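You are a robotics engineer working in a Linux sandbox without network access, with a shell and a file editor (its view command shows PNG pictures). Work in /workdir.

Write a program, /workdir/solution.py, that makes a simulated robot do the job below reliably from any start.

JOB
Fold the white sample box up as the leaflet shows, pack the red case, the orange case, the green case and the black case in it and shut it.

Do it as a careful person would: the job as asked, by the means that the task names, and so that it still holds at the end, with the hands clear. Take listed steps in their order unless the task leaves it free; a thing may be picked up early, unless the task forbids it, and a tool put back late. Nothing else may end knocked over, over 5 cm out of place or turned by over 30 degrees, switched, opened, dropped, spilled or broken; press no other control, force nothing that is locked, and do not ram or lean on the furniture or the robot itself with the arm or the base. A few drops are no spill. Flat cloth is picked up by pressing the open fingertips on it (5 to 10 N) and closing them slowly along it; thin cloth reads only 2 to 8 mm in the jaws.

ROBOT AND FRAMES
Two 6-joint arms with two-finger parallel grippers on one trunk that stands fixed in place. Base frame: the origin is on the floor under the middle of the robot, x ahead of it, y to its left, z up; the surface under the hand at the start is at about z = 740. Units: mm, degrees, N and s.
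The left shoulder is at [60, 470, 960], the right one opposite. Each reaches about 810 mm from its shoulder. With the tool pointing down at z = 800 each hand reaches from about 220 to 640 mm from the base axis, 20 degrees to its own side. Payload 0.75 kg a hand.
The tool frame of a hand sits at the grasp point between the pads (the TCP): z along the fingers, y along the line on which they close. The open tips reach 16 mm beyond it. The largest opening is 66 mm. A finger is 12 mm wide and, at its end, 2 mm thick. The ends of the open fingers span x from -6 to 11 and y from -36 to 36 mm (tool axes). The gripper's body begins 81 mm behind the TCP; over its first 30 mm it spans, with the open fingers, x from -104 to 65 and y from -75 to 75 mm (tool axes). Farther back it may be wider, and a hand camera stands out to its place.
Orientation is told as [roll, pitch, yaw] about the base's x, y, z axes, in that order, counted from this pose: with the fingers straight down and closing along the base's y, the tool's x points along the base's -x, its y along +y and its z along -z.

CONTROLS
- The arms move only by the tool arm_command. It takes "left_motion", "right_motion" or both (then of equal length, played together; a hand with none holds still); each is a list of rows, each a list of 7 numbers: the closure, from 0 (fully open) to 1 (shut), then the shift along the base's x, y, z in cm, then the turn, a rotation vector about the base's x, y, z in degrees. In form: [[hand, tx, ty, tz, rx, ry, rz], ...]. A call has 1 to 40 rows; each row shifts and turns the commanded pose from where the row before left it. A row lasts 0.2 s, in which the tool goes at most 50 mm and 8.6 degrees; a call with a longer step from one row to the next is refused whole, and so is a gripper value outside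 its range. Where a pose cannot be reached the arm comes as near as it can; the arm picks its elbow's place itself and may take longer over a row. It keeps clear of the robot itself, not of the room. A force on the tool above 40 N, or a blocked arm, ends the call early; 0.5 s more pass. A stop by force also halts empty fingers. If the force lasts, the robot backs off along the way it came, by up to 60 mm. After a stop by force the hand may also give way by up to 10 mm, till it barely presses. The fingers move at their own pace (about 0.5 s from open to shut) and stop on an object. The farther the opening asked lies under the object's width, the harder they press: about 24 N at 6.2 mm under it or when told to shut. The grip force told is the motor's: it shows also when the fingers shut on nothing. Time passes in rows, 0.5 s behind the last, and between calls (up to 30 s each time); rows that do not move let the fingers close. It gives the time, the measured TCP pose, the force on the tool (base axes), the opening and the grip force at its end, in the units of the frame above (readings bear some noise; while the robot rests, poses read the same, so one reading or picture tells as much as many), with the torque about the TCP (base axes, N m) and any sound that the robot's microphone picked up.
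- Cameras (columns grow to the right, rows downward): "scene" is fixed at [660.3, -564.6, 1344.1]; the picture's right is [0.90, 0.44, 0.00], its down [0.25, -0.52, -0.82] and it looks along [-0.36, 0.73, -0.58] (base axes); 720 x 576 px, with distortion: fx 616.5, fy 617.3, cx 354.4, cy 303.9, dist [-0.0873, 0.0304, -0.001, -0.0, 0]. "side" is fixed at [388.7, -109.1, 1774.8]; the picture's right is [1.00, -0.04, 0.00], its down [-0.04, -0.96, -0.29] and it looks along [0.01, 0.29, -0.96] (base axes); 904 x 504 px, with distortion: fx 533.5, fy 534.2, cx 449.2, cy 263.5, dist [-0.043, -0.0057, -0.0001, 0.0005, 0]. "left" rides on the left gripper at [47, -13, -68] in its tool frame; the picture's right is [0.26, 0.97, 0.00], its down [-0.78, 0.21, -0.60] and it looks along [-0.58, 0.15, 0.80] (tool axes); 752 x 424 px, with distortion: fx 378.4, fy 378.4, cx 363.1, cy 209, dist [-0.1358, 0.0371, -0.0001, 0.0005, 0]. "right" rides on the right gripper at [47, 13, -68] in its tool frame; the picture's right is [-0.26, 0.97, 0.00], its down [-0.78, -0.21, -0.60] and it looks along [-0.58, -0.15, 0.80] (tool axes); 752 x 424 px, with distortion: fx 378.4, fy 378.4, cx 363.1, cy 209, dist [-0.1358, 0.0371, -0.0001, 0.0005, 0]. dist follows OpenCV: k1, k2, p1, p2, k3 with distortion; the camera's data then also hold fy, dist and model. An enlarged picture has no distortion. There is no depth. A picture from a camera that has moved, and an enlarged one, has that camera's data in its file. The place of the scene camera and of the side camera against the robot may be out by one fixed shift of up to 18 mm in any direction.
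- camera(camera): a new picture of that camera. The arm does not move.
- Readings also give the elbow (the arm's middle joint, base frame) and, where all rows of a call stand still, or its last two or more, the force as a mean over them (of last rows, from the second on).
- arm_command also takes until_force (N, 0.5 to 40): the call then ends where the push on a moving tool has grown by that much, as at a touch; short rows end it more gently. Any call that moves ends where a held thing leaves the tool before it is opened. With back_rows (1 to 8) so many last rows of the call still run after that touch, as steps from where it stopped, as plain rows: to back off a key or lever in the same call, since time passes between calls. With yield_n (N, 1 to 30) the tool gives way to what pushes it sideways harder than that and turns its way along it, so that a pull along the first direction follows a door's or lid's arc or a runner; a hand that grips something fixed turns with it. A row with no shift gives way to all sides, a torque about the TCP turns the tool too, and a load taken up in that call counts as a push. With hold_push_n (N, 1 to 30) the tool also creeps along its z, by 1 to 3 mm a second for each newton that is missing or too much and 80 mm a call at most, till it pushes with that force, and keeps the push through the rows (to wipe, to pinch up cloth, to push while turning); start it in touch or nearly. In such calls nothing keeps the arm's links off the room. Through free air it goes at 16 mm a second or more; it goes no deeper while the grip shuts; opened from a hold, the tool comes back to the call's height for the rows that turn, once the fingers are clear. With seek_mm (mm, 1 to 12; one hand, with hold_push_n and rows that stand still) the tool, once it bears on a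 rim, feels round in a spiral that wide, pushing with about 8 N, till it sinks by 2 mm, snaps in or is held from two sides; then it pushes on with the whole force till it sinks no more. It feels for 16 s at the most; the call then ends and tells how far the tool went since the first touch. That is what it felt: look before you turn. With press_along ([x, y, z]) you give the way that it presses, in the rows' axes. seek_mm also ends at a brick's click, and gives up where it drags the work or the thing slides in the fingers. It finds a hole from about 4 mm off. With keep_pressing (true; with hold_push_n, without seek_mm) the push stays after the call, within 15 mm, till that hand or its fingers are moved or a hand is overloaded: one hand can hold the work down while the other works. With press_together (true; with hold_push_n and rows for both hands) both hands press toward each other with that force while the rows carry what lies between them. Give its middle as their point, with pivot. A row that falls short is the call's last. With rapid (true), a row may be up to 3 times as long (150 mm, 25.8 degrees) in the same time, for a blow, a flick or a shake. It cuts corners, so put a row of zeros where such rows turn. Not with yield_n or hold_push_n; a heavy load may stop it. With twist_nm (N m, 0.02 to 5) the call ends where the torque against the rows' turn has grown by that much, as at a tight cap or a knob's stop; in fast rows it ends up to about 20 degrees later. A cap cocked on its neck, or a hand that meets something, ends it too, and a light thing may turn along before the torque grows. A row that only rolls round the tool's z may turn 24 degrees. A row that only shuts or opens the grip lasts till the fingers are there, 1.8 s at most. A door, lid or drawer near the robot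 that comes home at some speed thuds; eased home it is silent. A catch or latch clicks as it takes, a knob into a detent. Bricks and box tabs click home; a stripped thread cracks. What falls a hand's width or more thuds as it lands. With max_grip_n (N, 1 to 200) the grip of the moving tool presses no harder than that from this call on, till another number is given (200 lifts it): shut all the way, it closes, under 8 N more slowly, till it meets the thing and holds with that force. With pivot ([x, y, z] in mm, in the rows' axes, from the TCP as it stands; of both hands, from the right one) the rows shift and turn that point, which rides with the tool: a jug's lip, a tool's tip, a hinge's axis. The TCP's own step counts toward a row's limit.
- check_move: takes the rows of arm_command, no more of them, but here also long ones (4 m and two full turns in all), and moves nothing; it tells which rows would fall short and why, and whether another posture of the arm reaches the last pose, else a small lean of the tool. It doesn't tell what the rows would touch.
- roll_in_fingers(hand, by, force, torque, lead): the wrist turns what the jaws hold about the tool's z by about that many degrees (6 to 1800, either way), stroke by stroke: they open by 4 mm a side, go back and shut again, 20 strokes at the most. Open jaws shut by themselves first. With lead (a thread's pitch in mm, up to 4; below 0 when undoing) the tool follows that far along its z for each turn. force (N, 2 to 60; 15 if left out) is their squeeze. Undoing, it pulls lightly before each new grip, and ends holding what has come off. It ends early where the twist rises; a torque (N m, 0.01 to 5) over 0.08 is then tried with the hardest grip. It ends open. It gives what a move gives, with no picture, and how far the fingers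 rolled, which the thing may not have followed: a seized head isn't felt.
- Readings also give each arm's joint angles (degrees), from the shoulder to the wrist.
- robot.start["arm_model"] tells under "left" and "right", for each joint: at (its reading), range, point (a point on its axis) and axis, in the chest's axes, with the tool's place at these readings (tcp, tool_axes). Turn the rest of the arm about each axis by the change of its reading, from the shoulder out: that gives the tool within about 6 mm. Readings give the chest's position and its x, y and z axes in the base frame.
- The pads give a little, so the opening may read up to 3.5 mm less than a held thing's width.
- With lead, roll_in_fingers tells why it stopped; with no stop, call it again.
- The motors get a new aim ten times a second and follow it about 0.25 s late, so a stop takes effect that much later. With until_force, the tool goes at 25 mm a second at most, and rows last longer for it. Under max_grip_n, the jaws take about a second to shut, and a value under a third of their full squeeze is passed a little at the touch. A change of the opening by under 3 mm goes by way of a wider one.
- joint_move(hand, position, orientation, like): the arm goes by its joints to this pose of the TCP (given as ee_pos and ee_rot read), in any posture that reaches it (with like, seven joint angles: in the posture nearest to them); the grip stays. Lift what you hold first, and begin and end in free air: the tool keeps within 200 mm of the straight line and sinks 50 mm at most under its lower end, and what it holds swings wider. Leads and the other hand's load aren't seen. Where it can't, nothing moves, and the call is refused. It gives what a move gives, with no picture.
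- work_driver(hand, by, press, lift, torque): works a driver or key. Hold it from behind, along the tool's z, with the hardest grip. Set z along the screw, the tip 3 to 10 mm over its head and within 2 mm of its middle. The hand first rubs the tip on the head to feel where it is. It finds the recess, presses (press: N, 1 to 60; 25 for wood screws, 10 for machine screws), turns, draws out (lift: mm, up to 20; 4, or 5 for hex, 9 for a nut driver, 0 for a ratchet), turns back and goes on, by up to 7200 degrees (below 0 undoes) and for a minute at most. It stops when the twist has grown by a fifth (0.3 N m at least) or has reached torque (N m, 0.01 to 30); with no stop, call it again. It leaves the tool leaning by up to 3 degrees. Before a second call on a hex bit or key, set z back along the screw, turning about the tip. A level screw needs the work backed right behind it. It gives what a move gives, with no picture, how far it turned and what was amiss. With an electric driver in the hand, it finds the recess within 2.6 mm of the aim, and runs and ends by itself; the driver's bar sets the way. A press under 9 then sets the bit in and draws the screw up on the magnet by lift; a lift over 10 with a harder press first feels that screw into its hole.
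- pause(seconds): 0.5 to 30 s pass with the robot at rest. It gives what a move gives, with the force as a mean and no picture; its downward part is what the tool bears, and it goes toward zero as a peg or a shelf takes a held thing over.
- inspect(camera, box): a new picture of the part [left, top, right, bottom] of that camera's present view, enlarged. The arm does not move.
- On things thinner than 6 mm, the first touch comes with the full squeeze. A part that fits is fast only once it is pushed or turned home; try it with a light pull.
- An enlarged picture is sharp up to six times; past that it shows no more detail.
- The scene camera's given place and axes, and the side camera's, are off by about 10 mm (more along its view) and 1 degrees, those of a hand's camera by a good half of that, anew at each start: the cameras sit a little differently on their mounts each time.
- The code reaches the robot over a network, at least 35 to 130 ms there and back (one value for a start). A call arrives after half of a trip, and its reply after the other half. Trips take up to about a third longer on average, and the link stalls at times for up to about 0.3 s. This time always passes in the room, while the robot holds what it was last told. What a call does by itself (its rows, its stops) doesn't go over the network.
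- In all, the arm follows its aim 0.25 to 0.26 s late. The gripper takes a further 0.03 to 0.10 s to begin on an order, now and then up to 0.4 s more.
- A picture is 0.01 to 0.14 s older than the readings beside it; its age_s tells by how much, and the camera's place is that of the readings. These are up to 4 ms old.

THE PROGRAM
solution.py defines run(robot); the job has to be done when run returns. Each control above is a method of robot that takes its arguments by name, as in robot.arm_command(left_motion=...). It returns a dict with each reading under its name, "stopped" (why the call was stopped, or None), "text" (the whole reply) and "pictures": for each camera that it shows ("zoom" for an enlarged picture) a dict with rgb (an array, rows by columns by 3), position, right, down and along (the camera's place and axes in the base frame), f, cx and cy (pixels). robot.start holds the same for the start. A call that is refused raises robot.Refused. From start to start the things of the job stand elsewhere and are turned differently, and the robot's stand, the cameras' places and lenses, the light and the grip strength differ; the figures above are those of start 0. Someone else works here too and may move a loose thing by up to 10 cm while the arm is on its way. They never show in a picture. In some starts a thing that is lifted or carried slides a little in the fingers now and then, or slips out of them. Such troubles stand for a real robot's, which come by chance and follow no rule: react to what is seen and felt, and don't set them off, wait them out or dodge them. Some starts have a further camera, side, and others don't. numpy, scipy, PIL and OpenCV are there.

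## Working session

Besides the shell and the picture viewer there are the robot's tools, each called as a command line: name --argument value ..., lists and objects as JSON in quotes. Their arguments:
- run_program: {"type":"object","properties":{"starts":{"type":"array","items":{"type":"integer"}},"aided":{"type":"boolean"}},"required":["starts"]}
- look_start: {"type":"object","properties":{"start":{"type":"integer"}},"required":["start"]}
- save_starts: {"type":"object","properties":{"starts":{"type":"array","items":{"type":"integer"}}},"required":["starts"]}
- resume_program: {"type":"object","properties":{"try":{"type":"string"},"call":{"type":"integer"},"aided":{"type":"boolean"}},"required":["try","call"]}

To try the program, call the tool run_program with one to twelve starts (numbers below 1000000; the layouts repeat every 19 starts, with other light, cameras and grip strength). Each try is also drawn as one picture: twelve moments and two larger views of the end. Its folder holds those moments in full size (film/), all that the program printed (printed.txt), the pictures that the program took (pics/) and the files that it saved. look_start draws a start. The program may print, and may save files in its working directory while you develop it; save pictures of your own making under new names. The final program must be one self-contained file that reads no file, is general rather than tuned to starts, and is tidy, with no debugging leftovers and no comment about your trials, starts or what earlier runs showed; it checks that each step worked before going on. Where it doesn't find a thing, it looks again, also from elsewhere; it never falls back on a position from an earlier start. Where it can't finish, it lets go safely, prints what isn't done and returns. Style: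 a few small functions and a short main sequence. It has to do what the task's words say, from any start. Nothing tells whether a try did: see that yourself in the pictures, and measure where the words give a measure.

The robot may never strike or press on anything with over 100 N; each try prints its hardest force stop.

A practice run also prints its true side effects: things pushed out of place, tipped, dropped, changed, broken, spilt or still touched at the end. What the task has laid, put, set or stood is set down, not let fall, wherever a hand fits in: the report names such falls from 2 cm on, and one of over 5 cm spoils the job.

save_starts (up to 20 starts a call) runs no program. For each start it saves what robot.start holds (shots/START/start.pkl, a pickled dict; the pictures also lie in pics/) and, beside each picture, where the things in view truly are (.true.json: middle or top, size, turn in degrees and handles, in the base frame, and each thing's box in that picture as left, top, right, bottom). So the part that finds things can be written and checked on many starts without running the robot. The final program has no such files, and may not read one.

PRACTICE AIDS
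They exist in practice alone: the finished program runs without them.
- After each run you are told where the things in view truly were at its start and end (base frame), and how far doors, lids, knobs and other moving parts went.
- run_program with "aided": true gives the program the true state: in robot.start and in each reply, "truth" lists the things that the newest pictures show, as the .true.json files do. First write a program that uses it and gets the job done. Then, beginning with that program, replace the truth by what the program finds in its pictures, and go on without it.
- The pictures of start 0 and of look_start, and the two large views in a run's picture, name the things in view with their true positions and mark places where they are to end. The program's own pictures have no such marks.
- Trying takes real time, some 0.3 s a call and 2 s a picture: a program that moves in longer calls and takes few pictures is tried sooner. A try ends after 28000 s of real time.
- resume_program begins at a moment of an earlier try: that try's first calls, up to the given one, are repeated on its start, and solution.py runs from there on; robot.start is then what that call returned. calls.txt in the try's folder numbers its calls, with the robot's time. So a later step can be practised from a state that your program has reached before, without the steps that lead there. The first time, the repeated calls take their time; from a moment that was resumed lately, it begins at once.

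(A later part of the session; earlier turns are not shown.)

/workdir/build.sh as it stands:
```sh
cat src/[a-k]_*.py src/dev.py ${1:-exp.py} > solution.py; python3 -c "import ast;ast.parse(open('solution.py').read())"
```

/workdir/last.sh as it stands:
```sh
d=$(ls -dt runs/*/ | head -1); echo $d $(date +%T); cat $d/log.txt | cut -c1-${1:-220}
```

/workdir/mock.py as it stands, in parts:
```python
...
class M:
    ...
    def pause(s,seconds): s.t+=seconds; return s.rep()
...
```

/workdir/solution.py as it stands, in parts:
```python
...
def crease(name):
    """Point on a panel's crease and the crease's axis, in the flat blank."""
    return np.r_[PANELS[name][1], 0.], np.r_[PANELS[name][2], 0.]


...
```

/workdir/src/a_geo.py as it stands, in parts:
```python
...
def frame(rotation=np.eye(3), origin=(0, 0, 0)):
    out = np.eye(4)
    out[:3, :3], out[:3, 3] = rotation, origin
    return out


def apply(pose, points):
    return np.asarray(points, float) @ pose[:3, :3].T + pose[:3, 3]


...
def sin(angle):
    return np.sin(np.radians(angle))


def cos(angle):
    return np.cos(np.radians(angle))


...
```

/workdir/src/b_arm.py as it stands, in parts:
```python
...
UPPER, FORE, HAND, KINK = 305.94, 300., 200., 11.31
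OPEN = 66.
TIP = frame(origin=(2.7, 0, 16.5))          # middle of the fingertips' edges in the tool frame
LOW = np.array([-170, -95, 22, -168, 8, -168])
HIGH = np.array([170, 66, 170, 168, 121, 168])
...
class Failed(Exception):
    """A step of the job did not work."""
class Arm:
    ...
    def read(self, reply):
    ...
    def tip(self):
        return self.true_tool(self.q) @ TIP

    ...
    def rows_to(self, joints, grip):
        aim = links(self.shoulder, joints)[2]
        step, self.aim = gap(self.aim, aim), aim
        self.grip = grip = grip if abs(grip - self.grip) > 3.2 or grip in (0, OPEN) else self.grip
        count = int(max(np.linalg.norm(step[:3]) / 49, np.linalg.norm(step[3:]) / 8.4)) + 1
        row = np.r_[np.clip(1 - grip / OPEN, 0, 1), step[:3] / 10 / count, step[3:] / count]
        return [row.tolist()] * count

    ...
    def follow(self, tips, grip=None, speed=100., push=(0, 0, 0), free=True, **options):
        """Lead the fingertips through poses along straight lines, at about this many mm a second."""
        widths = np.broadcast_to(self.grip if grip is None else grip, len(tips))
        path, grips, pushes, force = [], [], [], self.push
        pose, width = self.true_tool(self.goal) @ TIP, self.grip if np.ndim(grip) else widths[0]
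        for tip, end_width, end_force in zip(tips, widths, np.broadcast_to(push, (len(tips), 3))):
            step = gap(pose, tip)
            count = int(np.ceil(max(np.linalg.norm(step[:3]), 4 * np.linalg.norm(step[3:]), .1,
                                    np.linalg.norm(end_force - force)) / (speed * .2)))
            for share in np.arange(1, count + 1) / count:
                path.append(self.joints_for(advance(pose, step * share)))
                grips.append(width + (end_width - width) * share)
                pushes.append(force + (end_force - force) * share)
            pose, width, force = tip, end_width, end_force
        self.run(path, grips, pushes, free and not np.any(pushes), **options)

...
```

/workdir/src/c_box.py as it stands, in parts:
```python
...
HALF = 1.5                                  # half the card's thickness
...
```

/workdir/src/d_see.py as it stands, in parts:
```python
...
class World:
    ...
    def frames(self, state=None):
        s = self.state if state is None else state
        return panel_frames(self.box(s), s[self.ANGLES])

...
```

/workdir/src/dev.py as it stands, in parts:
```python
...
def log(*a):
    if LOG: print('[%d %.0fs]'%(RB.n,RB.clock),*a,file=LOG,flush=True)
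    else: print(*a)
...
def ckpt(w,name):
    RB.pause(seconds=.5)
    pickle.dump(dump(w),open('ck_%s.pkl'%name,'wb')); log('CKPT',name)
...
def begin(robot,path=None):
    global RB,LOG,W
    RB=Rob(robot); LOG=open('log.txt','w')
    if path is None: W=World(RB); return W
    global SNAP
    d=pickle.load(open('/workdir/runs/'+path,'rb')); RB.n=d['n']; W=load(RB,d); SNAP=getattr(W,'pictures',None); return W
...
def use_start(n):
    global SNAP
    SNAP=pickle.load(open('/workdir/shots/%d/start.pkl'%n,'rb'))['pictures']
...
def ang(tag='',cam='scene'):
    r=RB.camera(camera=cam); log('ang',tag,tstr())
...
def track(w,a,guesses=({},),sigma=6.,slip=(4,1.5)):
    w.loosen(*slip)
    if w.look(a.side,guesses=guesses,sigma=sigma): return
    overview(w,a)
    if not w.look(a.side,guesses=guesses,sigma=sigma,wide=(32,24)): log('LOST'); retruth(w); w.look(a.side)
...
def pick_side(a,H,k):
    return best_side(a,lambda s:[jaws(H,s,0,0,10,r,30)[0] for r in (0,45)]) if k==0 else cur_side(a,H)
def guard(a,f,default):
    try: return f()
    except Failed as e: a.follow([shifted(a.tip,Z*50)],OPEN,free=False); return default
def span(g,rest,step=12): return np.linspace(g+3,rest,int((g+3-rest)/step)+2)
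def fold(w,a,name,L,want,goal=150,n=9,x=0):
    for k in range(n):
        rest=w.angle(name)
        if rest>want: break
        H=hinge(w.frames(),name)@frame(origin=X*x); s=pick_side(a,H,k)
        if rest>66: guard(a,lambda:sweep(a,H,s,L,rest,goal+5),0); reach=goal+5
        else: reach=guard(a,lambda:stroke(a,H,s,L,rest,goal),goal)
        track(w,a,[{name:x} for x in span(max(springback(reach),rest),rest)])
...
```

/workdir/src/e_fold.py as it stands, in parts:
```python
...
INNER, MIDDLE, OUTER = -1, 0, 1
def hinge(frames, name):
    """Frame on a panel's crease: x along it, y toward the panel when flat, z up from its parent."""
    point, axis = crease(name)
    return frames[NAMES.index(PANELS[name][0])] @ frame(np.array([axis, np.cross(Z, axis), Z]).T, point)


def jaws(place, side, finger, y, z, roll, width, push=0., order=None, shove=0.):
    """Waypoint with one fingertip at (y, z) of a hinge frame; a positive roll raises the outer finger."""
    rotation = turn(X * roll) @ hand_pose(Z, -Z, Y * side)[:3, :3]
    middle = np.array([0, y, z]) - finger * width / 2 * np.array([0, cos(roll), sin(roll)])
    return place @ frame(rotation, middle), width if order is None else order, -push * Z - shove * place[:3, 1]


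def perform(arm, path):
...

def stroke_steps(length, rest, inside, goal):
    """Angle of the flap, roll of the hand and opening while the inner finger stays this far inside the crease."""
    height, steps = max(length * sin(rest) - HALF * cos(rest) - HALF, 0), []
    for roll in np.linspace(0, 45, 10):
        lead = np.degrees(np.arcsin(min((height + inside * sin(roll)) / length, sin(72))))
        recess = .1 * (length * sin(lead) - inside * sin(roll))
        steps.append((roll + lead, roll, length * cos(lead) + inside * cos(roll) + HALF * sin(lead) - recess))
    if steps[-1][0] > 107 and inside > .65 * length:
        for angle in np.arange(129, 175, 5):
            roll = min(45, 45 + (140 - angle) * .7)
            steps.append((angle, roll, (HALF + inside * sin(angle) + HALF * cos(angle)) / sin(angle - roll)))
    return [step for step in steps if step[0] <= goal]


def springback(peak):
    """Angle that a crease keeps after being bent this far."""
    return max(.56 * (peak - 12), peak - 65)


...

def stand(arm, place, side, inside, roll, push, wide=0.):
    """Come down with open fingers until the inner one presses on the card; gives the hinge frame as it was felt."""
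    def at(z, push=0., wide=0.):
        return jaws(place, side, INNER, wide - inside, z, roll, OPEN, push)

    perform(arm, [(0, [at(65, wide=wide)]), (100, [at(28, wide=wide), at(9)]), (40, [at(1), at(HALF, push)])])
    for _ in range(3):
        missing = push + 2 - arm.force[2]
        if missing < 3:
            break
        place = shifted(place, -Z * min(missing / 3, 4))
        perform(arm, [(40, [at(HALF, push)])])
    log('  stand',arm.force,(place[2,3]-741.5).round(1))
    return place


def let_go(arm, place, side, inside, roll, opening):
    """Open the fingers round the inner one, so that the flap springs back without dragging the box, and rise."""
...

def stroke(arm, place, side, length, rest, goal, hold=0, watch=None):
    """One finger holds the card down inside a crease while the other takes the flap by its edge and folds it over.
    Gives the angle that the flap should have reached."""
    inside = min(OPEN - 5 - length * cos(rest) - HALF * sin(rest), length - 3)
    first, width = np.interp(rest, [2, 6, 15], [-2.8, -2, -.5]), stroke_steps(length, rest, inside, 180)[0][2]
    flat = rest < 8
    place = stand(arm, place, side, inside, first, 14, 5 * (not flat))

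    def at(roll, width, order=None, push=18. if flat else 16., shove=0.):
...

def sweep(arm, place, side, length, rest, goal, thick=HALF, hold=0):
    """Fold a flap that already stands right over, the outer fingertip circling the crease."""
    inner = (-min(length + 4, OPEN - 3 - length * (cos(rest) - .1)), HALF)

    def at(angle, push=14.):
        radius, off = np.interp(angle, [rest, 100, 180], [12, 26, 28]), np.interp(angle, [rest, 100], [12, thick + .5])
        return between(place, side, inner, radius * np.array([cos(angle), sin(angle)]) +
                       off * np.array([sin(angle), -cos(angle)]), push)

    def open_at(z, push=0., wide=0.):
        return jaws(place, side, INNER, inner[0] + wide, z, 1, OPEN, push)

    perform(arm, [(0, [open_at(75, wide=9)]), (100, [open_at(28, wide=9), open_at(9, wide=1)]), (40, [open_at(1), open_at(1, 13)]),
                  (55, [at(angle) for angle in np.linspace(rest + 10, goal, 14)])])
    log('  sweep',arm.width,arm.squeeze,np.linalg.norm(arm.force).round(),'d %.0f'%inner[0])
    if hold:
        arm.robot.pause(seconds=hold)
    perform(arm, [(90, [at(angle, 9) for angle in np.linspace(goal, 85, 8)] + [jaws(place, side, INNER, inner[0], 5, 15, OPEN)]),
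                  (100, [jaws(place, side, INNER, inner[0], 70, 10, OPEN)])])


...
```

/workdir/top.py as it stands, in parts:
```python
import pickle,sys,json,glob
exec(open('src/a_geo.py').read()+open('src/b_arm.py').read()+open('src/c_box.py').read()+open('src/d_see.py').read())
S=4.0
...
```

```bash
cd /workdir/runs && for d in 006* 007* 008* 009* 010* 011* 012* 014* 015* 016*; do echo "== $d"; awk '/^def main/{p=1} p' $d/solution.py | tail -n +2 | cut -c1-210 | head -9; done 2>/dev/null | head -90
```

```text
== 006_start13
    w=begin(robot,'005_start13/ck_cal.pkl'); use_start(13); L,R=w.arms['left'],w.arms['right']
    np.set_printoptions(precision=2)
    a=R; a.swing(hand_pose([400,-60,850],[0,.5,-1],Y))
    def step(d,n=1,tag=''):
        q=a.q; aim=solve_joints(a.shoulder,a.aim); rows=[]
        for k in range(n): rows+=a.rows_to(aim+np.array(d)*(k+1)/n,66)
        r=a.send(rows); log(tag,np.array(d),'dq',a.q-q,'e',a.q-solve_joints(a.shoulder,a.aim),'J',np.array(r['right_joint angles'])[[0,1,3,4,5,6]]-a.q)
    for k in range(6): step(np.zeros(6))
    for s in (1,-1):
== 007_start13
    w=begin(robot,'005_start13/ck_cal.pkl'); use_start(13); L,R=w.arms['left'],w.arms['right']
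    R.errors[11:14]=6,5.2,-1.3
    a=R; al=(0,.5,-1)
    def P(inner,outer,dz=0): return pair(w,np.add(inner,[0,0,dz]),np.add(outer,[0,0,dz]),al)
    for top in (20,45):
        T,g=P((-69,-10,1.5),(-134,-10,-1.5),25); a.swing(T,g); w.loosen(3,2); w.look('right')
        T,g=P((-69,-10,1.5),(-134,-10,-1.5),8); a.go(T,g); where(w,a)
        T,g=P((-69,-10,1.5),(-134,-10,-1.5),-6); a.follow([T],speed=30,free=False); where(w,a)
        T,g=P((-73,-10,1.5),(-128,-10,-1.5),-6); a.follow([T],g,speed=30,free=False); where(w,a); tru(w,a,'closed')
== 008_start13
    w=begin(robot,'005_start13/ck_cal.pkl'); use_start(13); L,R=w.arms['left'],w.arms['right']
    R.errors[11:14]=6,5.2,-1.3
    a=R; al=(0,1,-1.1); g=40
    P=lambda y,z: low(w,(0,y,z),al,Y,g)
    a.swing(P(-172,40),g); w.look('right')
    press(w,L,(0,20,1.5),(0,-.6,-1),Y)
    ckpt(w,'p')
    a.go(P(-172,8)); a.follow([P(-170,-4)],speed=30,free=False); where(w,a); tru(w,a,'down')
    a.follow([P(-152,-4)],speed=30,free=False); where(w,a); tru(w,a,'push')
== 009_start13
    w=begin(robot,'005_start13/ck_cal.pkl'); use_start(13); L,R=w.arms['left'],w.arms['right']
    R.errors[11:14]=6,5.2,-1.3
    a=R; al=(0,1,-1.1); g=0
    P=lambda y,z: low(w,(0,y,z),al,Y,g)
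    a.swing(P(-172,40),g); w.look('right')
    press(w,L,(0,55,1.5),(0,-.7,-1),Y,12); w.loosen(4,2); w.look('right')
    ckpt(w,'p')
    a.go(P(-170,8)); a.follow([P(-168,-1.5),P(-168,-1.5)],speed=30,push=[0*Z,-2*Z]); where(w,a)
    a.follow([P(-158,-1.5),P(-158,-1.5)],speed=30,push=[-2*Z,-Z+5*Y]); where(w,a); tru(w,a,'push')
== 010_start13
    w=begin(robot,'009_start13/ck_p.pkl'); use_start(13); L,R=w.arms['left'],w.arms['right']
    a=R; al=(0,1,-1.1); g=40
    P=lambda y,z: low(w,(0,y,z),al,Y,a.grip)
    a.grip=g
    a.go(P(-170,8),g); a.follow([P(-168,-1.5),P(-168,-1.5)],speed=30,push=[0*Z,-3*Z]); where(w,a)
    a.follow([P(-157,-1.5),P(-157,-1.5)],speed=30,push=[-3*Z,-2*Z+6*Y]); where(w,a); tru(w,a,'push')
    a.follow([P(-157,10),P(-150,22)],speed=30,push=[6*Y,5*Y]); where(w,a); tru(w,a,'lift')
    a.follow([P(-135,22)],speed=40,push=Y); where(w,a); tru(w,a,'lift2')
    a.follow([P(-115,22)],speed=40,push=Y); where(w,a); tru(w,a,'lift3'); snap(w,centre=(0,-70,30),r=120,tag='in')
== 011_start13
    w=begin(robot,'009_start13/ck_p.pkl'); use_start(13); L,R=w.arms['left'],w.arms['right']
    a=R; al=(0,1,-1.1); g=40
    P=lambda y,z: low(w,(0,y,z),al,Y,a.grip)
    a.grip=g
    a.go(P(-170,8),g); a.follow([P(-168,-1.5),P(-168,-1.5)],speed=30,push=[0*Z,-3*Z])
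    a.follow([P(-157,-1.5),P(-157,-1.5)],speed=30,push=[-3*Z,-2*Z+4*Y]); where(w,a)
    arc=lambda f: P(-113-44*cos(f),44*sin(f)); pu=lambda f: 4*(Y*cos(f)-Z*sin(f))+3*(Y*sin(f)+Z*cos(f))
    for fs in ((10,20,30),(40,50),(60,70),(80,90)):
        a.follow([arc(f) for f in fs],speed=30,push=[pu(f) for f in fs]); where(w,a); tru(w,a,'lift')
== 012_start13
    w=begin(robot,'011_start13/ck_a.pkl'); use_start(13); L,R=w.arms['left'],w.arms['right']
    a=R; al=(0,1,-1.1); g=0
    P=lambda y,z: low(w,(0,y,z),al,Y,0)
    a.follow([P(-175,30)],0); a.go(P(-170,4))
    a.follow([P(-145,4),P(-125,10),P(-105,20)],speed=40,free=False); where(w,a); tru(w,a,'under')
    for y,z in ((-90,25),(-72,28),(-60,26),(-50,20),(-45,12)):
        a.follow([P(y,z)],speed=40,free=False); where(w,a); tru(w,a,'in')
        a.follow([P(y-25,z+3)],speed=60,free=False); tru(w,a,'off')
    snap(w,centre=(0,-70,30),r=120,tag='in')
== 014_start10
    w=begin(robot,'013_start10/ck_cal.pkl'); use_start(10); L,R=w.arms['left'],w.arms['right']
    scoop(w,L,'side+',42.8)
    ckpt(w,'a')
== 015_start10
    w=begin(robot,'013_start10/ck_cal.pkl'); use_start(10); L,R=w.arms['left'],w.arms['right']
    scoop(w,L,'side+',42.8)
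    ckpt(w,'a')
== 016_start10
    w=begin(robot,'013_start10/ck_cal.pkl'); use_start(10); L,R=w.arms['left'],w.arms['right']
    scoop(w,L,'side+',42.8)
    ckpt(w,'a')
```

```bash
cd /workdir/runs && for d in 008* 009* 010* 011* 012*; do echo "== $d"; grep -E 'pic|tip|!!' $d/log.txt | sed -E 's/ +/ /g; s/dir \[[^]]*\]//' | cut -c1-150 | tail -12; done
```

```text
== 008_start13
[48 58s] press left tip [ 5.5 16. 2.7]  goalerr [ 5.5 -4. 11.2] f [-10.3 9.8 13.7] w 0.0
[54 64s] right tip [ 2.5 -153.7 15.7]  goalerr [2.5 1.4 6.2] f [-15.5 -13.2 16.8] w 39.6
[55 64s] pic down T(437 64 741 y-2 t0) 
[56 65s] right tip [ 12.8 -144.8 16. ]  goalerr [12.8 -7.7 6.5] f [-11. -19.3 14.3] w 40.1
[57 65s] pic push T(439 67 741 y-2 t0) 
[58 67s] right tip [ 5.9 -144. 20. ]  goalerr [ 5.9 -10.8 -7.5] f [ -2.5 -10.7 -9.4] w 40.9
[59 67s] pic lift T(439 67 741 y-2 t0) F=1 rim=1
[60 68s] right tip [ 7.7 -138.9 35.2]  goalerr [ 7.7 -13.7 -6.3] f [ -4.2 -15.3 -6. ] w 41.3
[61 68s] pic lift2 T(440 69 741 y-2 t0) F=2 rim=10 in=10
[63 70s] right tip [ 0.4 -159.3 38.5]  goalerr [ 0.4 0.9 -2.9] f [12.7 9.4 -8.9] w 40.2
[64 70s] pic off T(440 69 741 y-2 t0) 
== 009_start13
[57 66s] pic push T(434 68 741 y-3 t0) 
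[58 68s] right tip [ -3.7 -144.1 26.2]  goalerr [-3.7 5.9 1.2] f [-3. -1.9 -8.9] w 0.1
[59 68s] pic lift T(434 68 741 y-3 t0) rim=1 in=1
[60 70s] right tip [ -0.3 -129.3 28.7]  goalerr [-0.3 0.7 0.7] f [-10.8 -10. 6.4] w 0.1
[61 70s] pic lift2 T(435 68 741 y-3 t0) rim=1 in=1
[62 71s] right tip [ 0.5 -103.2 25.4]  goalerr [0.5 1.8 0.4] f [-11.4 -10.4 5.8] w 0.1
[63 71s] pic lift3 T(435 68 741 y-3 t0) rim=1 in=1
[64 72s] right tip [ -0.8 -87.1 27. ]  goalerr [-0.8 2.9 2. ] f [-12. -10.5 6.3] w 0.1
[68 76s] right tip [ -1.1 -68.7 27.2]  goalerr [-1.1 3.3 2.2] f [-12. -11.8 6.1] w 0.1
[72 79s] right tip [ 0.6 -51.4 28.5]  goalerr [0.6 3.5 3.4] f [-12.8 -12.3 6. ] w 0.1
[76 83s] right tip [ -0.9 -37.1 29. ]  goalerr [-0.9 2.9 4. ] f [-13.5 -12.4 6. ] w 0.1
[81 95s] left tip [ 3.4 53.6 2.6]  goalerr [ 4. -1.8 1.1] f [ 3.4 -1.1 12.3] w 0.0
== 010_start13
[55 65s] right tip [ 2.4 -153.4 15.4]  goalerr [ 2.4 -0.2 3.4] f [-14.1 -13.8 14.1] w 39.9
[56 66s] right tip [ 5.6 -142.6 16. ]  goalerr [ 5.6 -0.4 4. ] f [ -6.9 -16.7 11. ] w 40.7
[57 66s] pic push T(435 69 741 y-3 t0) 
[58 68s] right tip [ -0.6 -140.2 29.1]  goalerr [-0.6 -5. -6.3] f [ -5.3 -14.4 -8.4] w 40.9
[59 68s] pic lift T(435 69 741 y-3 t0) F=2 rim=6 in=6
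[60 69s] right tip [ 7.7 -135.2 30.3]  goalerr [ 7.7 -15. -5.1] f [-14.6 -26.9 8.5] w 41.9
[61 69s] pic lift2 T(439 73 741 y-1 t0) rim=8 in=9
[62 71s] right tip [ 17.9 -120.5 28.1]  goalerr [ 17.9 -20.3 -7.4] f [-11.4 -30.5 8.8] w 41.7
[63 71s] pic lift3 T(444 89 741 y1 t0) rim=7 in=7
== 011_start13
[56 66s] right tip [ 4.6 -143.9 15.8]  goalerr [ 4.6 -1.7 3.9] f [ -9.2 -16.2 12.2] w 40.2
[57 68s] right tip [ 2.1 -140.3 31.6]  goalerr [ 2.1 -4. -3.9] f [ -4.6 -14.8 -6.5] w 41.3
[58 68s] pic lift T(435 69 741 y-3 t0) F=2 rim=7 in=7
[59 69s] right tip [ 3.4 -130.2 47.9]  goalerr [ 3.4 -3.7 0.7] f [ -3.1 -13.4 -3.6] w 40.7
[60 69s] pic lift T(435 70 741 y-3 t0) F=1 rim=21 in=21
[61 71s] right tip [ 2.8 -113.9 58.5]  goalerr [ 2.8 -0.6 3.7] f [-11.3 -16.8 10.3] w 40.1
[62 71s] pic lift T(435 70 741 y-3 t0) rim=31 in=37
[63 73s] right tip [ -6.7 -95.2 54.7]  goalerr [-6.8 3. -2.7] f [-12.2 -10.5 4.3] w 40.1
[64 73s] pic lift T(435 70 741 y-3 t0) rim=10 in=21
[67 75s] pic off T(435 70 741 y-3 t0) rim=10 in=21
[69 86s] pic off T(435 69 741 y-3 t0) rim=10 in=21
== 012_start13
[76 93s] right tip [ 5.8 -108. 20.6]  goalerr [ 5.8 -3. 0.6] f [-11. -14.8 6.6] w 0.0
[77 93s] pic under T(444 82 741 y1 t0) F=12 rim=23 in=35
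[78 94s] right tip [ 8.6 -99.9 22. ]  goalerr [ 8.6 -9.9 -3. ] f [-17.8 -24.6 10.3] w 0.0
[79 94s] pic in T(445 83 741 y2 t0) F=22 rim=22 in=29
[81 96s] pic off T(443 81 741 y1 t0) F=18 rim=16 in=25
[82 98s] right tip [ 18.9 -83.3 33. ]  goalerr [ 18.9 -11.3 5. ] f [-12.2 -28.9 14.9] w 0.0
[83 98s] pic in T(449 93 741 y6 t0) F=38 rim=16 in=20
[85 99s] pic off T(447 92 741 y5 t0) F=29 rim=14 in=22
[86 102s] !! stops so far: 1, the hardest at 40 N
```

```bash
cd /workdir && python3 - <<'E'
s=open('src/b_arm.py').read()
s=s.replace("if abs(grip - self.grip) > 3.2 or","if abs(grip - self.grip) > QUANT[0] or")
s=s.replace("OPEN = 66.\n","OPEN = 66.\nQUANT=[3.2]\n")
open('src/b_arm.py','w').write(s)
s=open('src/e_fold.py').read()
a=s.index('def stroke(arm'); b=s.index('def sweep')
s=s[:a]+'''def stroke(arm, place, side, length, rest, goal, hold=0, fine=False):
    """One finger holds the card down inside a crease while the other takes the flap by its edge and folds it over.
    Gives the angle that the flap should have reached."""
    inside = min(OPEN - 5 - length * cos(rest) - HALF * sin(rest), length - 3)
    first, width = np.interp(rest, [2, 6, 15], [-2.8, -2, -.5]), stroke_steps(length, rest, inside, 180)[0][2]
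    flat, push = rest < 8, 26. if rest < 35 else 16.
    place = stand(arm, place, side, inside, first, 14, 5 * (not flat))

    def at(roll, width, order=None, shove=0., share=1.):
        return jaws(place, side, INNER, -inside, HALF, roll, width, push * share, order, shove)

    if rest < 35:
        for extra in (5, 8.5, 12):
            perform(arm, [(40, [at(first, width + 4 - extra / 2, width - extra, share=.8)])])
            log('    c',arm.width,arm.squeeze,arm.force.round())
            if arm.squeeze > (12 if flat else 7):
                break
        held = apply(np.linalg.inv(place), arm.tip[:3, 3])[1] - arm.width / 2
        inside -= np.clip(width - arm.width + .5, -3, 6)
        place = place @ frame(origin=Y * (held + inside))
    steps = [step for step in stroke_steps(length, rest, inside, goal) if step[1] <= 45]
    if fine:
        QUANT[0]=0; off=arm.width-steps[0][2]
        for part in steps[1:4],steps[4:7],steps[7:]:
            perform(arm, [(30,[at(r,w+off,w+off-np.interp(r,[0,45],[3.6,2.]),3) for _,r,w in part])]); angle,roll,_=part[-1]
            log('    f%.0f'%roll,arm.width,arm.squeeze,'o%.1f'%arm.grip,'plan %.1f %.0f'%(part[-1][2]+off,angle),arm.force.round()); ang()
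        QUANT[0]=3.2
    elif rest < 35:
        for k, (angle, roll, width) in enumerate(steps[1:]):
            width += arm.width - steps[k][2]
            weak = arm.squeeze - 3.9 * (arm.width - width) < 11 - 15 * sin(roll)
            perform(arm, [(25, [at(roll, width, arm.grip - 3.3 * weak, 3)])])
            push = np.clip(push + .6 * (32 - np.linalg.norm(arm.force)), 14, 30)
            log('    r%.0f'%roll,arm.width,arm.squeeze,'o%.1f'%arm.grip,'plan %.1f %.0f'%(steps[k+1][2],angle),arm.force.round())
            if arm.width < arm.grip + .6 and roll < 30:
                break
    else:
        preload = np.interp([angle - roll for angle, roll, _ in steps], [30, 60], [5, 2])
        perform(arm, [(55, [at(r, w, min(w - load, arm.grip)) for (_, r, w), load in zip(steps, preload)])])
        angle, roll, _ = steps[-1]
    if hold:
        arm.robot.pause(seconds=hold)
    log('  peak',arm.width,arm.squeeze,'planned %.0f d=%.0f'%(angle,inside),np.linalg.norm(arm.force).round())
    let_go(arm, place, side, inside, roll, np.interp(angle, [40, 90, 140], [8, 20, 45]))
    return angle


'''+s[b:]
open('src/e_fold.py','w').write(s)
E
cat > exp.py <<'E'
def main(robot):
    w=begin(robot,'013_start18/ck_cal.pkl'); use_start(18); a=w.arms['left']
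    for name in ('side+','side-'):
      for k in range(3):
        rest=w.angle(name); H=hinge(w.frames(),name); s=pick_side(a,H,k)
        if rest>34: break
        reach=guard(a,lambda:stroke(a,H,s,42.8,rest,150,fine=rest>=8 and name=='side+'),60); QUANT[0]=3.2
        track(w,a,[{name:x} for x in span(max(springback(reach),rest),rest)])
        if rest>=8: break
E
sh build.sh;  N=3 python3 mock.py 18 013_start18/ck_cal.pkl
```

```text
[79 95s]     r45 28.845560512447094 10.0 o25.8 plan 42.6 92 [ 0.  0. -1.]
[79 95s]   peak 28.845560512447094 10.0 planned 92 d=20 1.0
```

resume_program --try "013_start18" --call 8 --aided true

```text
start 18: the program ran to its end; ended at 142 s after 79 calls; force stops 2, the hardest at 42 N; side effects: none; picture: runs/052_start18/film.png
truly, at the start (base frame, mm): white sample box middle [404.0, 214.0, 741.0], turned 31.0 degrees; case middle [617.0, 96.0, 748.0], turned -80.0 degrees; white sample box inside top [403.0, 216.0, 743.0], turned 31.0 degrees; case middle [542.0, -77.0, 748.0], turned 33.0 degrees; case middle [657.0, -128.0, 748.0], turned 2.0 degrees; case middle [413.0, -58.0, 748.0], turned -4.0 degrees; white sample box left side middle [311.0, 158.0, 741.0], turned to 0.0 degrees (shut 90.0, open 0.0); white sample box front wall middle [451.0, 137.0, 741.0], turned to -0.0 degrees (shut 90.0, open 0.0); white sample box left front ear middle [360.0, 79.0, 741.0], turned to -0.0 degrees (shut 90.0, open 0.0); white sample box wall top middle [464.0, 116.0, 741.0], turned to -0.0 degrees (shut 90.0, open 0.0); white sample box back wall middle [356.0, 292.0, 741.0], turned to -0.0 degrees (shut 90.0, open 0.0); white sample box left back ear middle [265.0, 235.0, 741.0], turned to 0.0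 degrees (shut 90.0, open 0.0); white sample box inner wall middle [477.0, 95.0, 741.0], turned to 0.0 degrees (shut 90.0, open 0.0); white sample box right side middle [496.0, 271.0, 741.0], turned to 0.0 degrees (shut 90.0, open 0.0); white sample box right front ear middle [544.0, 191.0, 741.0], turned to -0.0 degrees (shut 90.0, open 0.0); white sample box right back ear middle [449.0, 347.0, 741.0], turned to 0.0 degrees (shut 90.0, open 0.0)
truly, at the end (base frame, mm): white sample box middle [411.0, 229.0, 741.0], turned 33.0 degrees; case middle [617.0, 96.0, 748.0], turned -80.0 degrees; white sample box inside top [410.0, 230.0, 743.0], turned 33.0 degrees; case middle [542.0, -77.0, 748.0], turned 33.0 degrees; case middle [657.0, -128.0, 748.0], turned 2.0 degrees; case middle [413.0, -58.0, 748.0], turned -4.0 degrees; white sample box left side middle [323.0, 171.0, 752.0], turned to 28.8 degrees (shut 90.0, open 0.0); white sample box left back ear middle [274.0, 246.0, 752.0], turned to 0.3 degrees (shut 90.0, open 0.0); white sample box left front ear middle [375.0, 93.0, 752.0], turned to 0.9 degrees (shut 90.0, open 0.0); white sample box back wall middle [362.0, 304.0, 742.0], turned to 0.1 degrees (shut 90.0, open 0.0); white sample box front wall middle [461.0, 153.0, 742.0], turned to 0.5 degrees (shut 90.0, open 0.0); white sample box wall top middle [475.0, 132.0, 742.0], turned to -0.1 degrees (shut 90.0, open 0.0); white sample box inner wall middle [488.0, 111.0, 742.0], turned to -0.0 degrees (shut 90.0, open 0.0); white sample box left lid wing middle [231.0, 324.0, 742.0], turned to 0.1 degrees (shut 90.0, open 0.0); white sample box right side middle [498.0, 285.0, 756.0], turned to 40.3 degrees (shut 90.0, open 0.0); white sample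 box lid middle [315.0, 376.0, 742.0], turned to -0.1 degrees (shut 90.0, open 0.0)
truly, parts that move: white sample box left side turns from 90 (shut) to 0 (open) degrees: 0 at the start, 0 to 56.4 on the way, 28.8 at the end; white sample box front wall turns from 90 (shut) to 0 (open) degrees: -0 at the start, -0 to 0.8 on the way, 0.5 at the end; white sample box left front ear turns from 90 (shut) to 0 (open) degrees: -0 at the start, -0 to 1.2 on the way, 0.9 at the end; white sample box wall top turns from 90 (shut) to 0 (open) degrees: -0 at the start, -0.1 to -0 on the way, -0.1 at the end; white sample box back wall turns from 90 (shut) to 0 (open) degrees: -0 at the start, -0 to 0.4 on the way, 0.1 at the end; white sample box left back ear turns from 90 (shut) to 0 (open) degrees: 0 at the start, 0 to 0.3 on the way, 0.3 at the end; white sample box inner wall turns from 90 (shut) to 0 (open) degrees: 0 at the start, 0 to 0 on the way, -0 at the end; white sample box right side turns from 90 (shut) to 0 (open) degrees: 0 at the start, 0 to 80.7 on the way, 40.3 at the end
```

```bash
cd /workdir && sh last.sh 130 | sed -E 's/ +/ /g; s/^\[[0-9]+ [0-9]+s\]//'
```

```text
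runs/052_start18/ 21:02:07
 stand [ 4.2 -0.6 15.6] 0.0
 c 56.8 3.0 [ 6. 2. 19.]
 c 57.0 11.9 [ 8. -0. 20.]
 c 51.2 6.3 [16. -2. 19.]
 r5 50.9 16.5 o45.7 plan 55.0 6 [15. -2. 24.]
 r10 50.5 16.2 o45.7 plan 54.8 13 [17. -3. 26.]
 r15 50.0 14.3 o45.7 plan 54.6 19 [16. -4. 26.]
 r20 43.4 0.0 o45.7 plan 54.2 26 [11. -3. 28.]
 peak 43.4 0.0 planned 26 d=12 30.0
 look left 0.90/125 [403.6 216.6 31.9] s+=5 | T(404 215 741 y32 t0) s+=4
 stand [13.8 -5.5 15.3] 0.0
 c 58.0 3.8 [17. -4. 17.]
 c 57.6 14.3 [11. -0. 19.]
 r5 56.9 13.1 o52.5 plan 57.0 8 [17. -4. 23.]
 r10 56.9 11.6 o52.5 plan 56.8 15 [18. -3. 27.]
 r15 55.6 9.9 o52.5 plan 56.5 21 [18. -4. 25.]
 r20 55.1 7.2 o52.5 plan 56.0 28 [13. -3. 28.]
 r25 53.9 4.3 o52.5 plan 55.4 35 [11. -0. 26.]
 r30 52.6 8.1 o49.2 plan 54.6 41 [13. -0. 25.]
 r35 51.2 4.4 o49.2 plan 53.8 47 [11. -1. 26.]
 r40 46.9 4.5 o45.9 plan 52.8 54 [10. 0. 27.]
 !! stopped in row 4 (left hand): the held thing left the tool; the commanded pose is now the measured one
 r45 38.8 0.1 o42.6 plan 51.8 60 [ 8. -3. 29.]
 peak 38.8 0.1 planned 60 d=14 30.0
 look left 0.89/119 [395.2 212.6 32.3] s+=24 | T(395 213 741 y32 t0) s+=26 F=1
 stand [ 5.1 -0.5 17. ] 0.0
 c 58.7 9.0 [11. -3. 23.]
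 f15 54.0 1.9 o53.0 plan 56.1 42 [16. -5. 26.]
 ang T(395 213 741 y32 t0) s+=52
 f30 50.7 4.8 o49.0 plan 51.6 65 [11. -1. 23.]
 ang T(395 213 741 y32 t0) s+=69
 f45 44.1 2.6 o43.6 plan 45.6 86 [11. 2. 24.]
 ang T(391 211 741 y32 t0) s+=81
 peak 44.1 2.6 planned 86 d=19 26.0
 look left 0.90/133 [391.1 212.7 32.5] s+=39 | T(391 213 742 y32 t0) s+=41
 stand [ 0.8 0.8 16.5] -0.0
 c 56.4 3.0 [-2. -6. 21.]
 c 56.4 11.9 [-2. -4. 21.]
 !! stopped in row 1 (left hand): the force on the tool passed its limit at 40 N (the readings are from after the stop)
 look left 0.88/191 [393.5 216.5 32.5] s+=40 s-=2 | T(394 215 741 y33 t0) s+=41 fe-=1
 stand [-2.2 3.6 21.3] -0.0
 c 60.0 11.9 [-9. 6. 25.]
 c 57.5 15.1 [-10. 6. 27.]
 r5 57.2 13.6 o52.5 plan 57.0 7 [-11. 2. 27.]
 r10 56.8 11.9 o52.5 plan 56.8 13 [-12. 2. 26.]
 r15 55.9 10.5 o52.5 plan 56.5 20 [-16. 3. 28.]
 r20 55.4 8.8 o52.5 plan 56.0 27 [-15. 2. 28.]
 r25 54.9 6.4 o52.5 plan 55.5 33 [-17. 3. 31.]
 r30 53.7 2.8 o52.5 plan 54.8 40 [-16. -1. 28.]
 r35 52.4 8.9 o49.2 plan 53.9 46 [-17. 2. 32.]
 r40 51.0 6.5 o49.2 plan 53.0 52 [-15. -1. 30.]
 !! stopped in row 4 (left hand): the held thing left the tool; the commanded pose is now the measured one
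 r45 43.8 0.0 o49.2 plan 52.0 59 [-11. 3. 38.]
 peak 43.8 0.0 planned 59 d=14 40.0
 !! stopped in row 1 (left hand): the force on the tool passed its limit at 42 N (the readings are from after the stop
 look left 0.88/128 [406.5 228.3 33.3] s+=40 s-=29 | T(409 227 741 y33 t0) s+=40 s-=28 fe-=1
 stand [-9.9 8.4 19.8] -0.0
 c 57.8 7.5 [-9. 6. 24.]
 r5 56.2 10.4 o52.2 plan 56.4 33 [-9. 1. 30.]
 r10 48.5 0.1 o48.9 plan 55.3 40 [-15. 4. 28.]
 peak 48.5 0.1 planned 40 d=20 32.0
 look left 0.94/202 [409.9 230.7 33.2] s+=41 s-=29 fe-=1 | T(411 229 741 y33 t0) s+=40 s-=29 fe-=1
```

```bash
cd /workdir && python3 - <<'E'
s=open('src/b_arm.py').read()
s=s.replace("QUANT=[3.2]\n","")
s=s.replace("        self.grip = grip = grip if abs(grip - self.grip) > QUANT[0] or grip in (0, OPEN) else self.grip\n","        self.grip = grip\n")
open('src/b_arm.py','w').write(s)
s=open('src/e_fold.py').read()
a=s.index('def stroke_steps'); b=s.index('def springback')
s=s[:a]+'''def opening(length, inside, roll, angle):
    """Opening at which the outer finger touches a flap while the inner one stands this far inside its crease."""
    lead = angle - roll
    at_edge = length * cos(lead) + inside * cos(roll) + HALF * sin(lead) - .1 * (length * sin(lead) - inside * sin(roll))
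    at_tip = (HALF + inside * sin(angle) + HALF * cos(angle)) / sin(max(lead, 60))
    return max(at_edge, at_tip) if lead > 70 else at_edge


def stroke_steps(length, rest, inside, goal):
    """Angle of the flap, roll of the hand and opening in a stroke. A low flap has to stick to the pad; from some
    thirty degrees on it also slides up it."""
    height, steps = max(length * sin(rest) - HALF * cos(rest) - HALF, 0), []
    most = min(48, goal - 45) if rest > 8 else 40
    for share in np.linspace(0, 1, 13):
        roll = most * share
        lead = np.degrees(np.arcsin(min((height + inside * sin(roll)) / length, sin(72))))
        if rest > 8:
            lead = max(lead, rest + (min(goal - most, 50 + 2 * inside) - rest) * share ** np.interp(rest, [8, 35], [7, 1.3]))
        angle = min(roll + lead, goal)
        steps.append((angle, roll, opening(length, inside, roll, angle)))
    return steps


'''+s[b:]
a=s.index('def stand(arm'); b=s.index('def sweep')
s=s[:a]+'''def let_go(arm, place, side, inside, roll, by):
    """Open the fingers round the inner one, so that the flap springs back without dragging the box, and rise."""
    def at(width, z=HALF, push=0., order=None):
        return jaws(place, side, INNER, -inside, z, roll, min(width, OPEN), push, order)

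    widths = np.linspace(arm.width, min(arm.width + by, OPEN), int(by / 5) + 2)
    perform(arm, [(90, [at(widths[0], push=8, order=arm.grip)] + [at(width, push=8) for width in widths[1:]] +
                   [at(widths[-1], 6), jaws(place, side, INNER, -inside, 60, min(roll, 20), OPEN)])])


def stroke(arm, place, side, length, rest, goal, hold=0):
    """One finger holds the card down inside a crease while the other takes the flap by its edge and folds it over.
    Gives the angle that the flap should have reached."""
    inside = min(OPEN - 5 - length * cos(rest) - HALF * sin(rest), length - 3)
    first, width = np.interp(rest, [2, 6, 15], [-2.8, -2, -.5]), stroke_steps(length, rest, inside, goal)[0][2]
    push, wide = np.interp(rest, [15, 40], [24, 16]), 5. * (rest > 8)

    def at(roll, width, order=None, z=HALF, force=None, out=0., shove=0.):
        return jaws(place, side, INNER, out - inside, z, roll, width, push if force is None else force, order, shove)

    perform(arm, [(0, [at(first, OPEN, z=65, force=0, out=wide)]),
                  (100, [at(first, OPEN, z=28, force=0, out=wide), at(first, OPEN, z=9, force=0)]),
                  (40, [at(first, OPEN, z=1, force=0), at(first, OPEN, force=16)])])
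    push += np.clip(17 - arm.force[2], -6, 12)
    log('  stand',arm.force,push.round())
    if rest < 22:
        for _ in range(3):
            order = (arm.width if arm.squeeze > 2 else min(width, arm.grip - 2)) - 4.6
            perform(arm, [(90, [at(first, order + 4.6, order)])])
            log('    c',arm.width,arm.squeeze,'o%.1f'%arm.grip,arm.force.round())
            if arm.squeeze > (10 if rest < 8 else 6):
                break
        held = apply(np.linalg.inv(place), arm.tip[:3, 3])[1] - arm.width / 2
        inside -= np.clip(width - arm.width + .5, -3, 6)
        place = place @ frame(origin=Y * (held + inside))
    steps = stroke_steps(length, rest, inside, goal)
    spare = arm.width - steps[0][2] if rest < 22 else 0
    points = [at(roll, w + spare, min(w + spare - (4.3 if rest < 8 else 3.5), arm.grip), shove=2) for _, roll, w in steps[1:]]
    perform(arm, [(np.interp(rest, [8, 35], [26, 55]), points)])
    angle, roll, _ = steps[-1]
    if hold:
        arm.robot.pause(seconds=hold)
    log('  peak',arm.width,arm.squeeze,'o%.1f'%arm.grip,'planned %.0f d=%.0f'%(angle,inside),arm.force.round())
    let_go(arm, place, side, inside, roll, np.interp(angle, [40, 90, 140], [8, 20, 45]))
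    return angle


'''+s[b:]
open('src/e_fold.py','w').write(s)
s=open('src/dev.py').read()
s=s.replace("if rest>66: guard(a,lambda:sweep(a,H,s,L,rest,goal+5),0); reach=goal+5","if rest>66 and goal>150: guard(a,lambda:sweep(a,H,s,L,rest,goal),0); reach=goal")
s=s.replace("def fold(w,a,name,L,want,goal=150,n=9,x=0):\n    for k in range(n):","def fold(w,a,name,L,want,goal=146,n=6,x=0):\n    for k in range(n+1):")
s=s.replace("        if rest>want: break\n","        if rest>want: break\n        if k==n: raise Failed(name)\n")
open('src/dev.py','w').write(s)
E
cat > /tmp/t.py <<'E'
G={}; exec(open('/workdir/solution.py').read(),G); globals().update(G)
for L,rest,goal in ((42.8,0,146),(42.8,12,146),(42.8,26,146),(42.8,58,146),(49,8.1,100),(49,30,100)):
    d=min(61-L*cos(rest)-1.5*sin(rest),L-3); print(L,rest,round(d),' '.join('%.0f/%.0f/%.0f'%s for s in stroke_steps(L,rest,d,goal)))
E
cat > exp.py <<'E'
def main(robot):
    w=begin(robot,'013_start18/ck_cal.pkl'); use_start(18); a=w.arms['left']
    fold(w,a,'side+',42.8,70); fold(w,a,'side-',42.8,70); ckpt(w,'a')
E
sh build.sh; python3 /tmp/t.py; N=3 python3 mock.py 18 013_start18/ck_cal.pkl
```

```text
42.8 0 18 0/0/61 5/3/61 9/7/61 14/10/61 19/13/60 24/17/60 28/20/60 33/23/59 38/27/59 42/30/58 47/33/57 51/37/56 56/40/56
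42.8 12 19 12/0/60 16/4/60 20/8/60 25/12/60 31/16/59 37/20/59 43/24/58 48/28/57 54/32/56 61/36/54 77/40/48 100/44/36 136/48/14
42.8 26 22 26/0/59 30/4/59 34/8/59 41/12/58 47/16/57 53/20/56 59/24/54 66/28/52 77/32/48 89/36/43 104/40/35 121/44/24 142/48/14
42.8 58 37 58/0/57 64/4/56 74/8/52 84/12/48 88/16/47 92/20/47 98/24/44 106/28/41 114/32/37 122/36/33 130/40/29 138/44/25 146/48/21
49 8.1 12 8/0/60 12/4/60 16/8/60 20/12/60 25/16/60 30/20/60 34/24/59 39/28/59 44/32/58 50/36/57 60/40/55 76/44/49 100/48/37
49 30 18 30/0/59 34/4/59 38/8/58 43/12/58 49/16/57 55/20/56 60/24/55 66/28/53 71/32/52 77/36/50 84/40/47 92/44/44 100/48/41
[33 59s]   peak 13.397558666412403 10.0 o10.4 planned 143 d=22 [ 0.  0. -1.]
[35 64s] CKPT a
```

```bash
cd /workdir && python3 - <<'E'
s=open('src/b_arm.py').read()
s=s.replace("                                    np.linalg.norm(end_force - force)) / (speed * .2)))","                                    np.linalg.norm(end_force - force), abs(end_width - width)) / (speed * .2)))")
open('src/b_arm.py','w').write(s)
E
sh build.sh
```

```text
(no output)
```

resume_program --try "013_start18" --call 8 --aided true

```text
start 18: the program ran to its end; ended at 197 s after 68 calls; force stops 4, the hardest at 40 N; side effects: none; picture: runs/053_start18/film.png
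truly, at the start (base frame, mm): white sample box middle [404.0, 214.0, 741.0], turned 31.0 degrees; case middle [617.0, 96.0, 748.0], turned -80.0 degrees; white sample box inside top [403.0, 216.0, 743.0], turned 31.0 degrees; case middle [542.0, -77.0, 748.0], turned 33.0 degrees; case middle [657.0, -128.0, 748.0], turned 2.0 degrees; case middle [413.0, -58.0, 748.0], turned -4.0 degrees; white sample box left side middle [311.0, 158.0, 741.0], turned to 0.0 degrees (shut 90.0, open 0.0); white sample box front wall middle [451.0, 137.0, 741.0], turned to -0.0 degrees (shut 90.0, open 0.0); white sample box left front ear middle [360.0, 79.0, 741.0], turned to -0.0 degrees (shut 90.0, open 0.0); white sample box wall top middle [464.0, 116.0, 741.0], turned to -0.0 degrees (shut 90.0, open 0.0); white sample box back wall middle [356.0, 292.0, 741.0], turned to -0.0 degrees (shut 90.0, open 0.0); white sample box left back ear middle [265.0, 235.0, 741.0], turned to 0.0 degrees (shut 90.0, open 0.0); white sample box inner wall middle [477.0, 95.0, 741.0], turned to 0.0 degrees (shut 90.0, open 0.0); white sample box right side middle [496.0, 271.0, 741.0], turned to 0.0 degrees (shut 90.0, open 0.0); white sample box right front ear middle [544.0, 191.0, 741.0], turned to -0.0 degrees (shut 90.0, open 0.0); white sample box right back ear middle [449.0, 347.0, 741.0], turned to 0.0 degrees (shut 90.0, open 0.0)
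truly, at the end (base frame, mm): white sample box middle [419.0, 216.0, 741.0], turned 31.0 degrees; case middle [617.0, 96.0, 748.0], turned -80.0 degrees; white sample box inside top [418.0, 218.0, 743.0], turned 31.0 degrees; case middle [542.0, -77.0, 748.0], turned 33.0 degrees; case middle [657.0, -128.0, 748.0], turned 2.0 degrees; case middle [413.0, -58.0, 748.0], turned -4.0 degrees; white sample box left side middle [339.0, 169.0, 762.0], turned to 73.0 degrees (shut 90.0, open 0.0); white sample box left front ear middle [386.0, 89.0, 762.0], turned to -0.2 degrees (shut 90.0, open 0.0); white sample box left back ear middle [293.0, 247.0, 762.0], turned to 0.1 degrees (shut 90.0, open 0.0); white sample box front wall middle [465.0, 138.0, 742.0], turned to 0.4 degrees (shut 90.0, open 0.0); white sample box back wall middle [372.0, 295.0, 742.0], turned to 0.1 degrees (shut 90.0, open 0.0); white sample box wall top middle [477.0, 117.0, 742.0], turned to -0.1 degrees (shut 90.0, open 0.0); white sample box inner wall middle [490.0, 96.0, 742.0], turned to -0.1 degrees (shut 90.0, open 0.0); white sample box right side middle [499.0, 264.0, 762.0], turned to 71.2 degrees (shut 90.0, open 0.0); white sample box left lid wing middle [243.0, 321.0, 742.0], turned to 0.0 degrees (shut 90.0, open 0.0); white sample box right front ear middle [546.0, 184.0, 762.0], turned to -0.2 degrees (shut 90.0, open 0.0)
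truly, parts that move: white sample box left side turns from 90 (shut) to 0 (open) degrees: 0 at the start, 0 to 141.3 on the way, 73 at the end; white sample box front wall turns from 90 (shut) to 0 (open) degrees: -0 at the start, -0 to 1.1 on the way, 0.4 at the end; white sample box left front ear turns from 90 (shut) to 0 (open) degrees: -0 at the start, -9.5 to 0.4 on the way, -0.2 at the end; white sample box wall top turns from 90 (shut) to 0 (open) degrees: -0 at the start, -0.1 to -0 on the way, -0.1 at the end; white sample box back wall turns from 90 (shut) to 0 (open) degrees: -0 at the start, -0 to 0.2 on the way, 0.1 at the end; white sample box left back ear turns from 90 (shut) to 0 (open) degrees: 0 at the start, -9.5 to 0.2 on the way, 0.1 at the end; white sample box inner wall turns from 90 (shut) to 0 (open) degrees: 0 at the start, -0.1 to 0 on the way, -0.1 at the end; white sample box right side turns from 90 (shut) to 0 (open) degrees: 0 at the start, 0 to 130.8 on the way, 71.2 at the end
```

```bash
cd /workdir && cat > cl.sh <<'E'
# compact log of the newest run (or of $1)
d=${1:-$(ls -dt runs/*/ | head -1)}; echo $d $(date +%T); grep -v fingers $d/log.txt | sed -E 's/ +/ /g; s/look left//; s/\(left hand\)//; s/\(the readings.*//; s/; the commanded.*//; s/planned/pl/' | awk '{ l=$0; if (l !~ /T\(|CKPT/) sub(/^\[[0-9]+ [0-9]+s\]/,"",l); if ($0 ~ /T\(|CKPT/) print l; else printf "%s;", l }' | cut -c1-${W:-330}
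E
sh cl.sh
```

```text
runs/053_start18/ 21:08:39
 stand [ 2. 0.1 16.2] 25.0; c 56.5 0.0 o56.4 [ 8. 2. 24.]; c 55.7 17.5 o49.8 [14. -1. 22.]; peak 45.7 0.0 o48.0 pl 51 d=12 [ 2. 3. 24.];[16 32s]  0.91/132 [405.1 216.5 32. ] s+=2 | T(406 216 741 y32 t0) 
 stand [-0.4 -1. 20.3] 21.0; c 59.8 12.5 o56.4 [10. -0. 22.]; peak 49.0 0.0 o50.7 pl 54 d=17 [ 2. -0. 24.];[23 50s]  0.90/133 [408.2 219.9 32.3] s+=17 | T(409 219 741 y32 t0) s+=16
 stand [-5.3 3.1 17.1] 23.0; c 58.7 11.9 o55.1 [15. -5. 23.]; !! stopped in row 31 : the force on the tool passed its limit at 40 N ;[30 66s]  0.91/129 [391. 212.3 32. ] s+=28 | T(392 210 741 y32 t0) s+=28
 stand [-10.1 6.9 18.3] 19.0; !! stopped in row 24 : the force on the tool passed its limit at 40 N ;[36 81s]  0.91/130 [374.6 197.5 33.1] s+=45 | T(376 194 742 y33 t0) s+=44
 stand [ 7.4 -1.7 23.3] 10.0; !! stopped in row 24 : the held thing left the tool; !! stopped in row 1 : the held thing left the tool; peak 13.4 0.1 o13.6 pl 146 d=30 [ 2. 5. 17.];[44 102s]  0.28/149 [383.8 198. 35.3] s+=102 | T(365 187 741 y33 t0) s+=72
[46 106s]  0.88/309 [364.3 188.3 32.5] s+=72 | T(365 187 741 y33 t0) s+=72
 stand [ 5.6 -6.3 20.5] 20.0; c 56.7 0.9 o56.4 [ 0. -10. 24.]; c 56.0 17.4 o49.8 [-2. -7. 26.]; peak 50.3 0.0 o48.2 pl 51 d=13 [-7. -2. 25.];[54 132s]  0.93/175 [364.1 189.6 31.1] s+=72 s-=19 fe+=-1 | T(364 188 741 y31 t0) s+=72 s-=19
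 stand [-6.3 4.6 17.7] 22.0; c 59.0 11.8 o55.0 [-2. -5. 23.]; !! stopped in row 33 : the force on the tool passed its limit at 40 N ;[61 148s]  0.89/131 [384.2 201.5 30.7] s+=72 s-=34 fe+=-1 | T(386 199 742 y30 t0) s+=72 s-=32
 stand [ 0.1 -4. 18.9] 16.0; !! stopped in row 21 : the force on the tool passed its limit at 40 N ;[67 163s]  0.31/156 [392.9 203.6 31. ] s+=72 s-=85 fe+=-1 fe-=1 | T(414 213 741 y31 t0) s+=71 s-=40
[69 168s]  0.86/362 [412.8 215.9 30.7] s+=71 s-=39 fe-=1 | T(414 213 741 y31 t0) s+=71 s-=40
 stand [ 2.9 -4.2 19. ] 14.0; peak 10.6 9.2 o11.9 pl 146 d=27 [-17. -0. 21.];[75 193s]  0.80/171 [417. 218.4 30.3] s+=71 s-=72 | T(419 216 741 y31 t0) s+=71 s-=73
[76 197s] CKPT a
```

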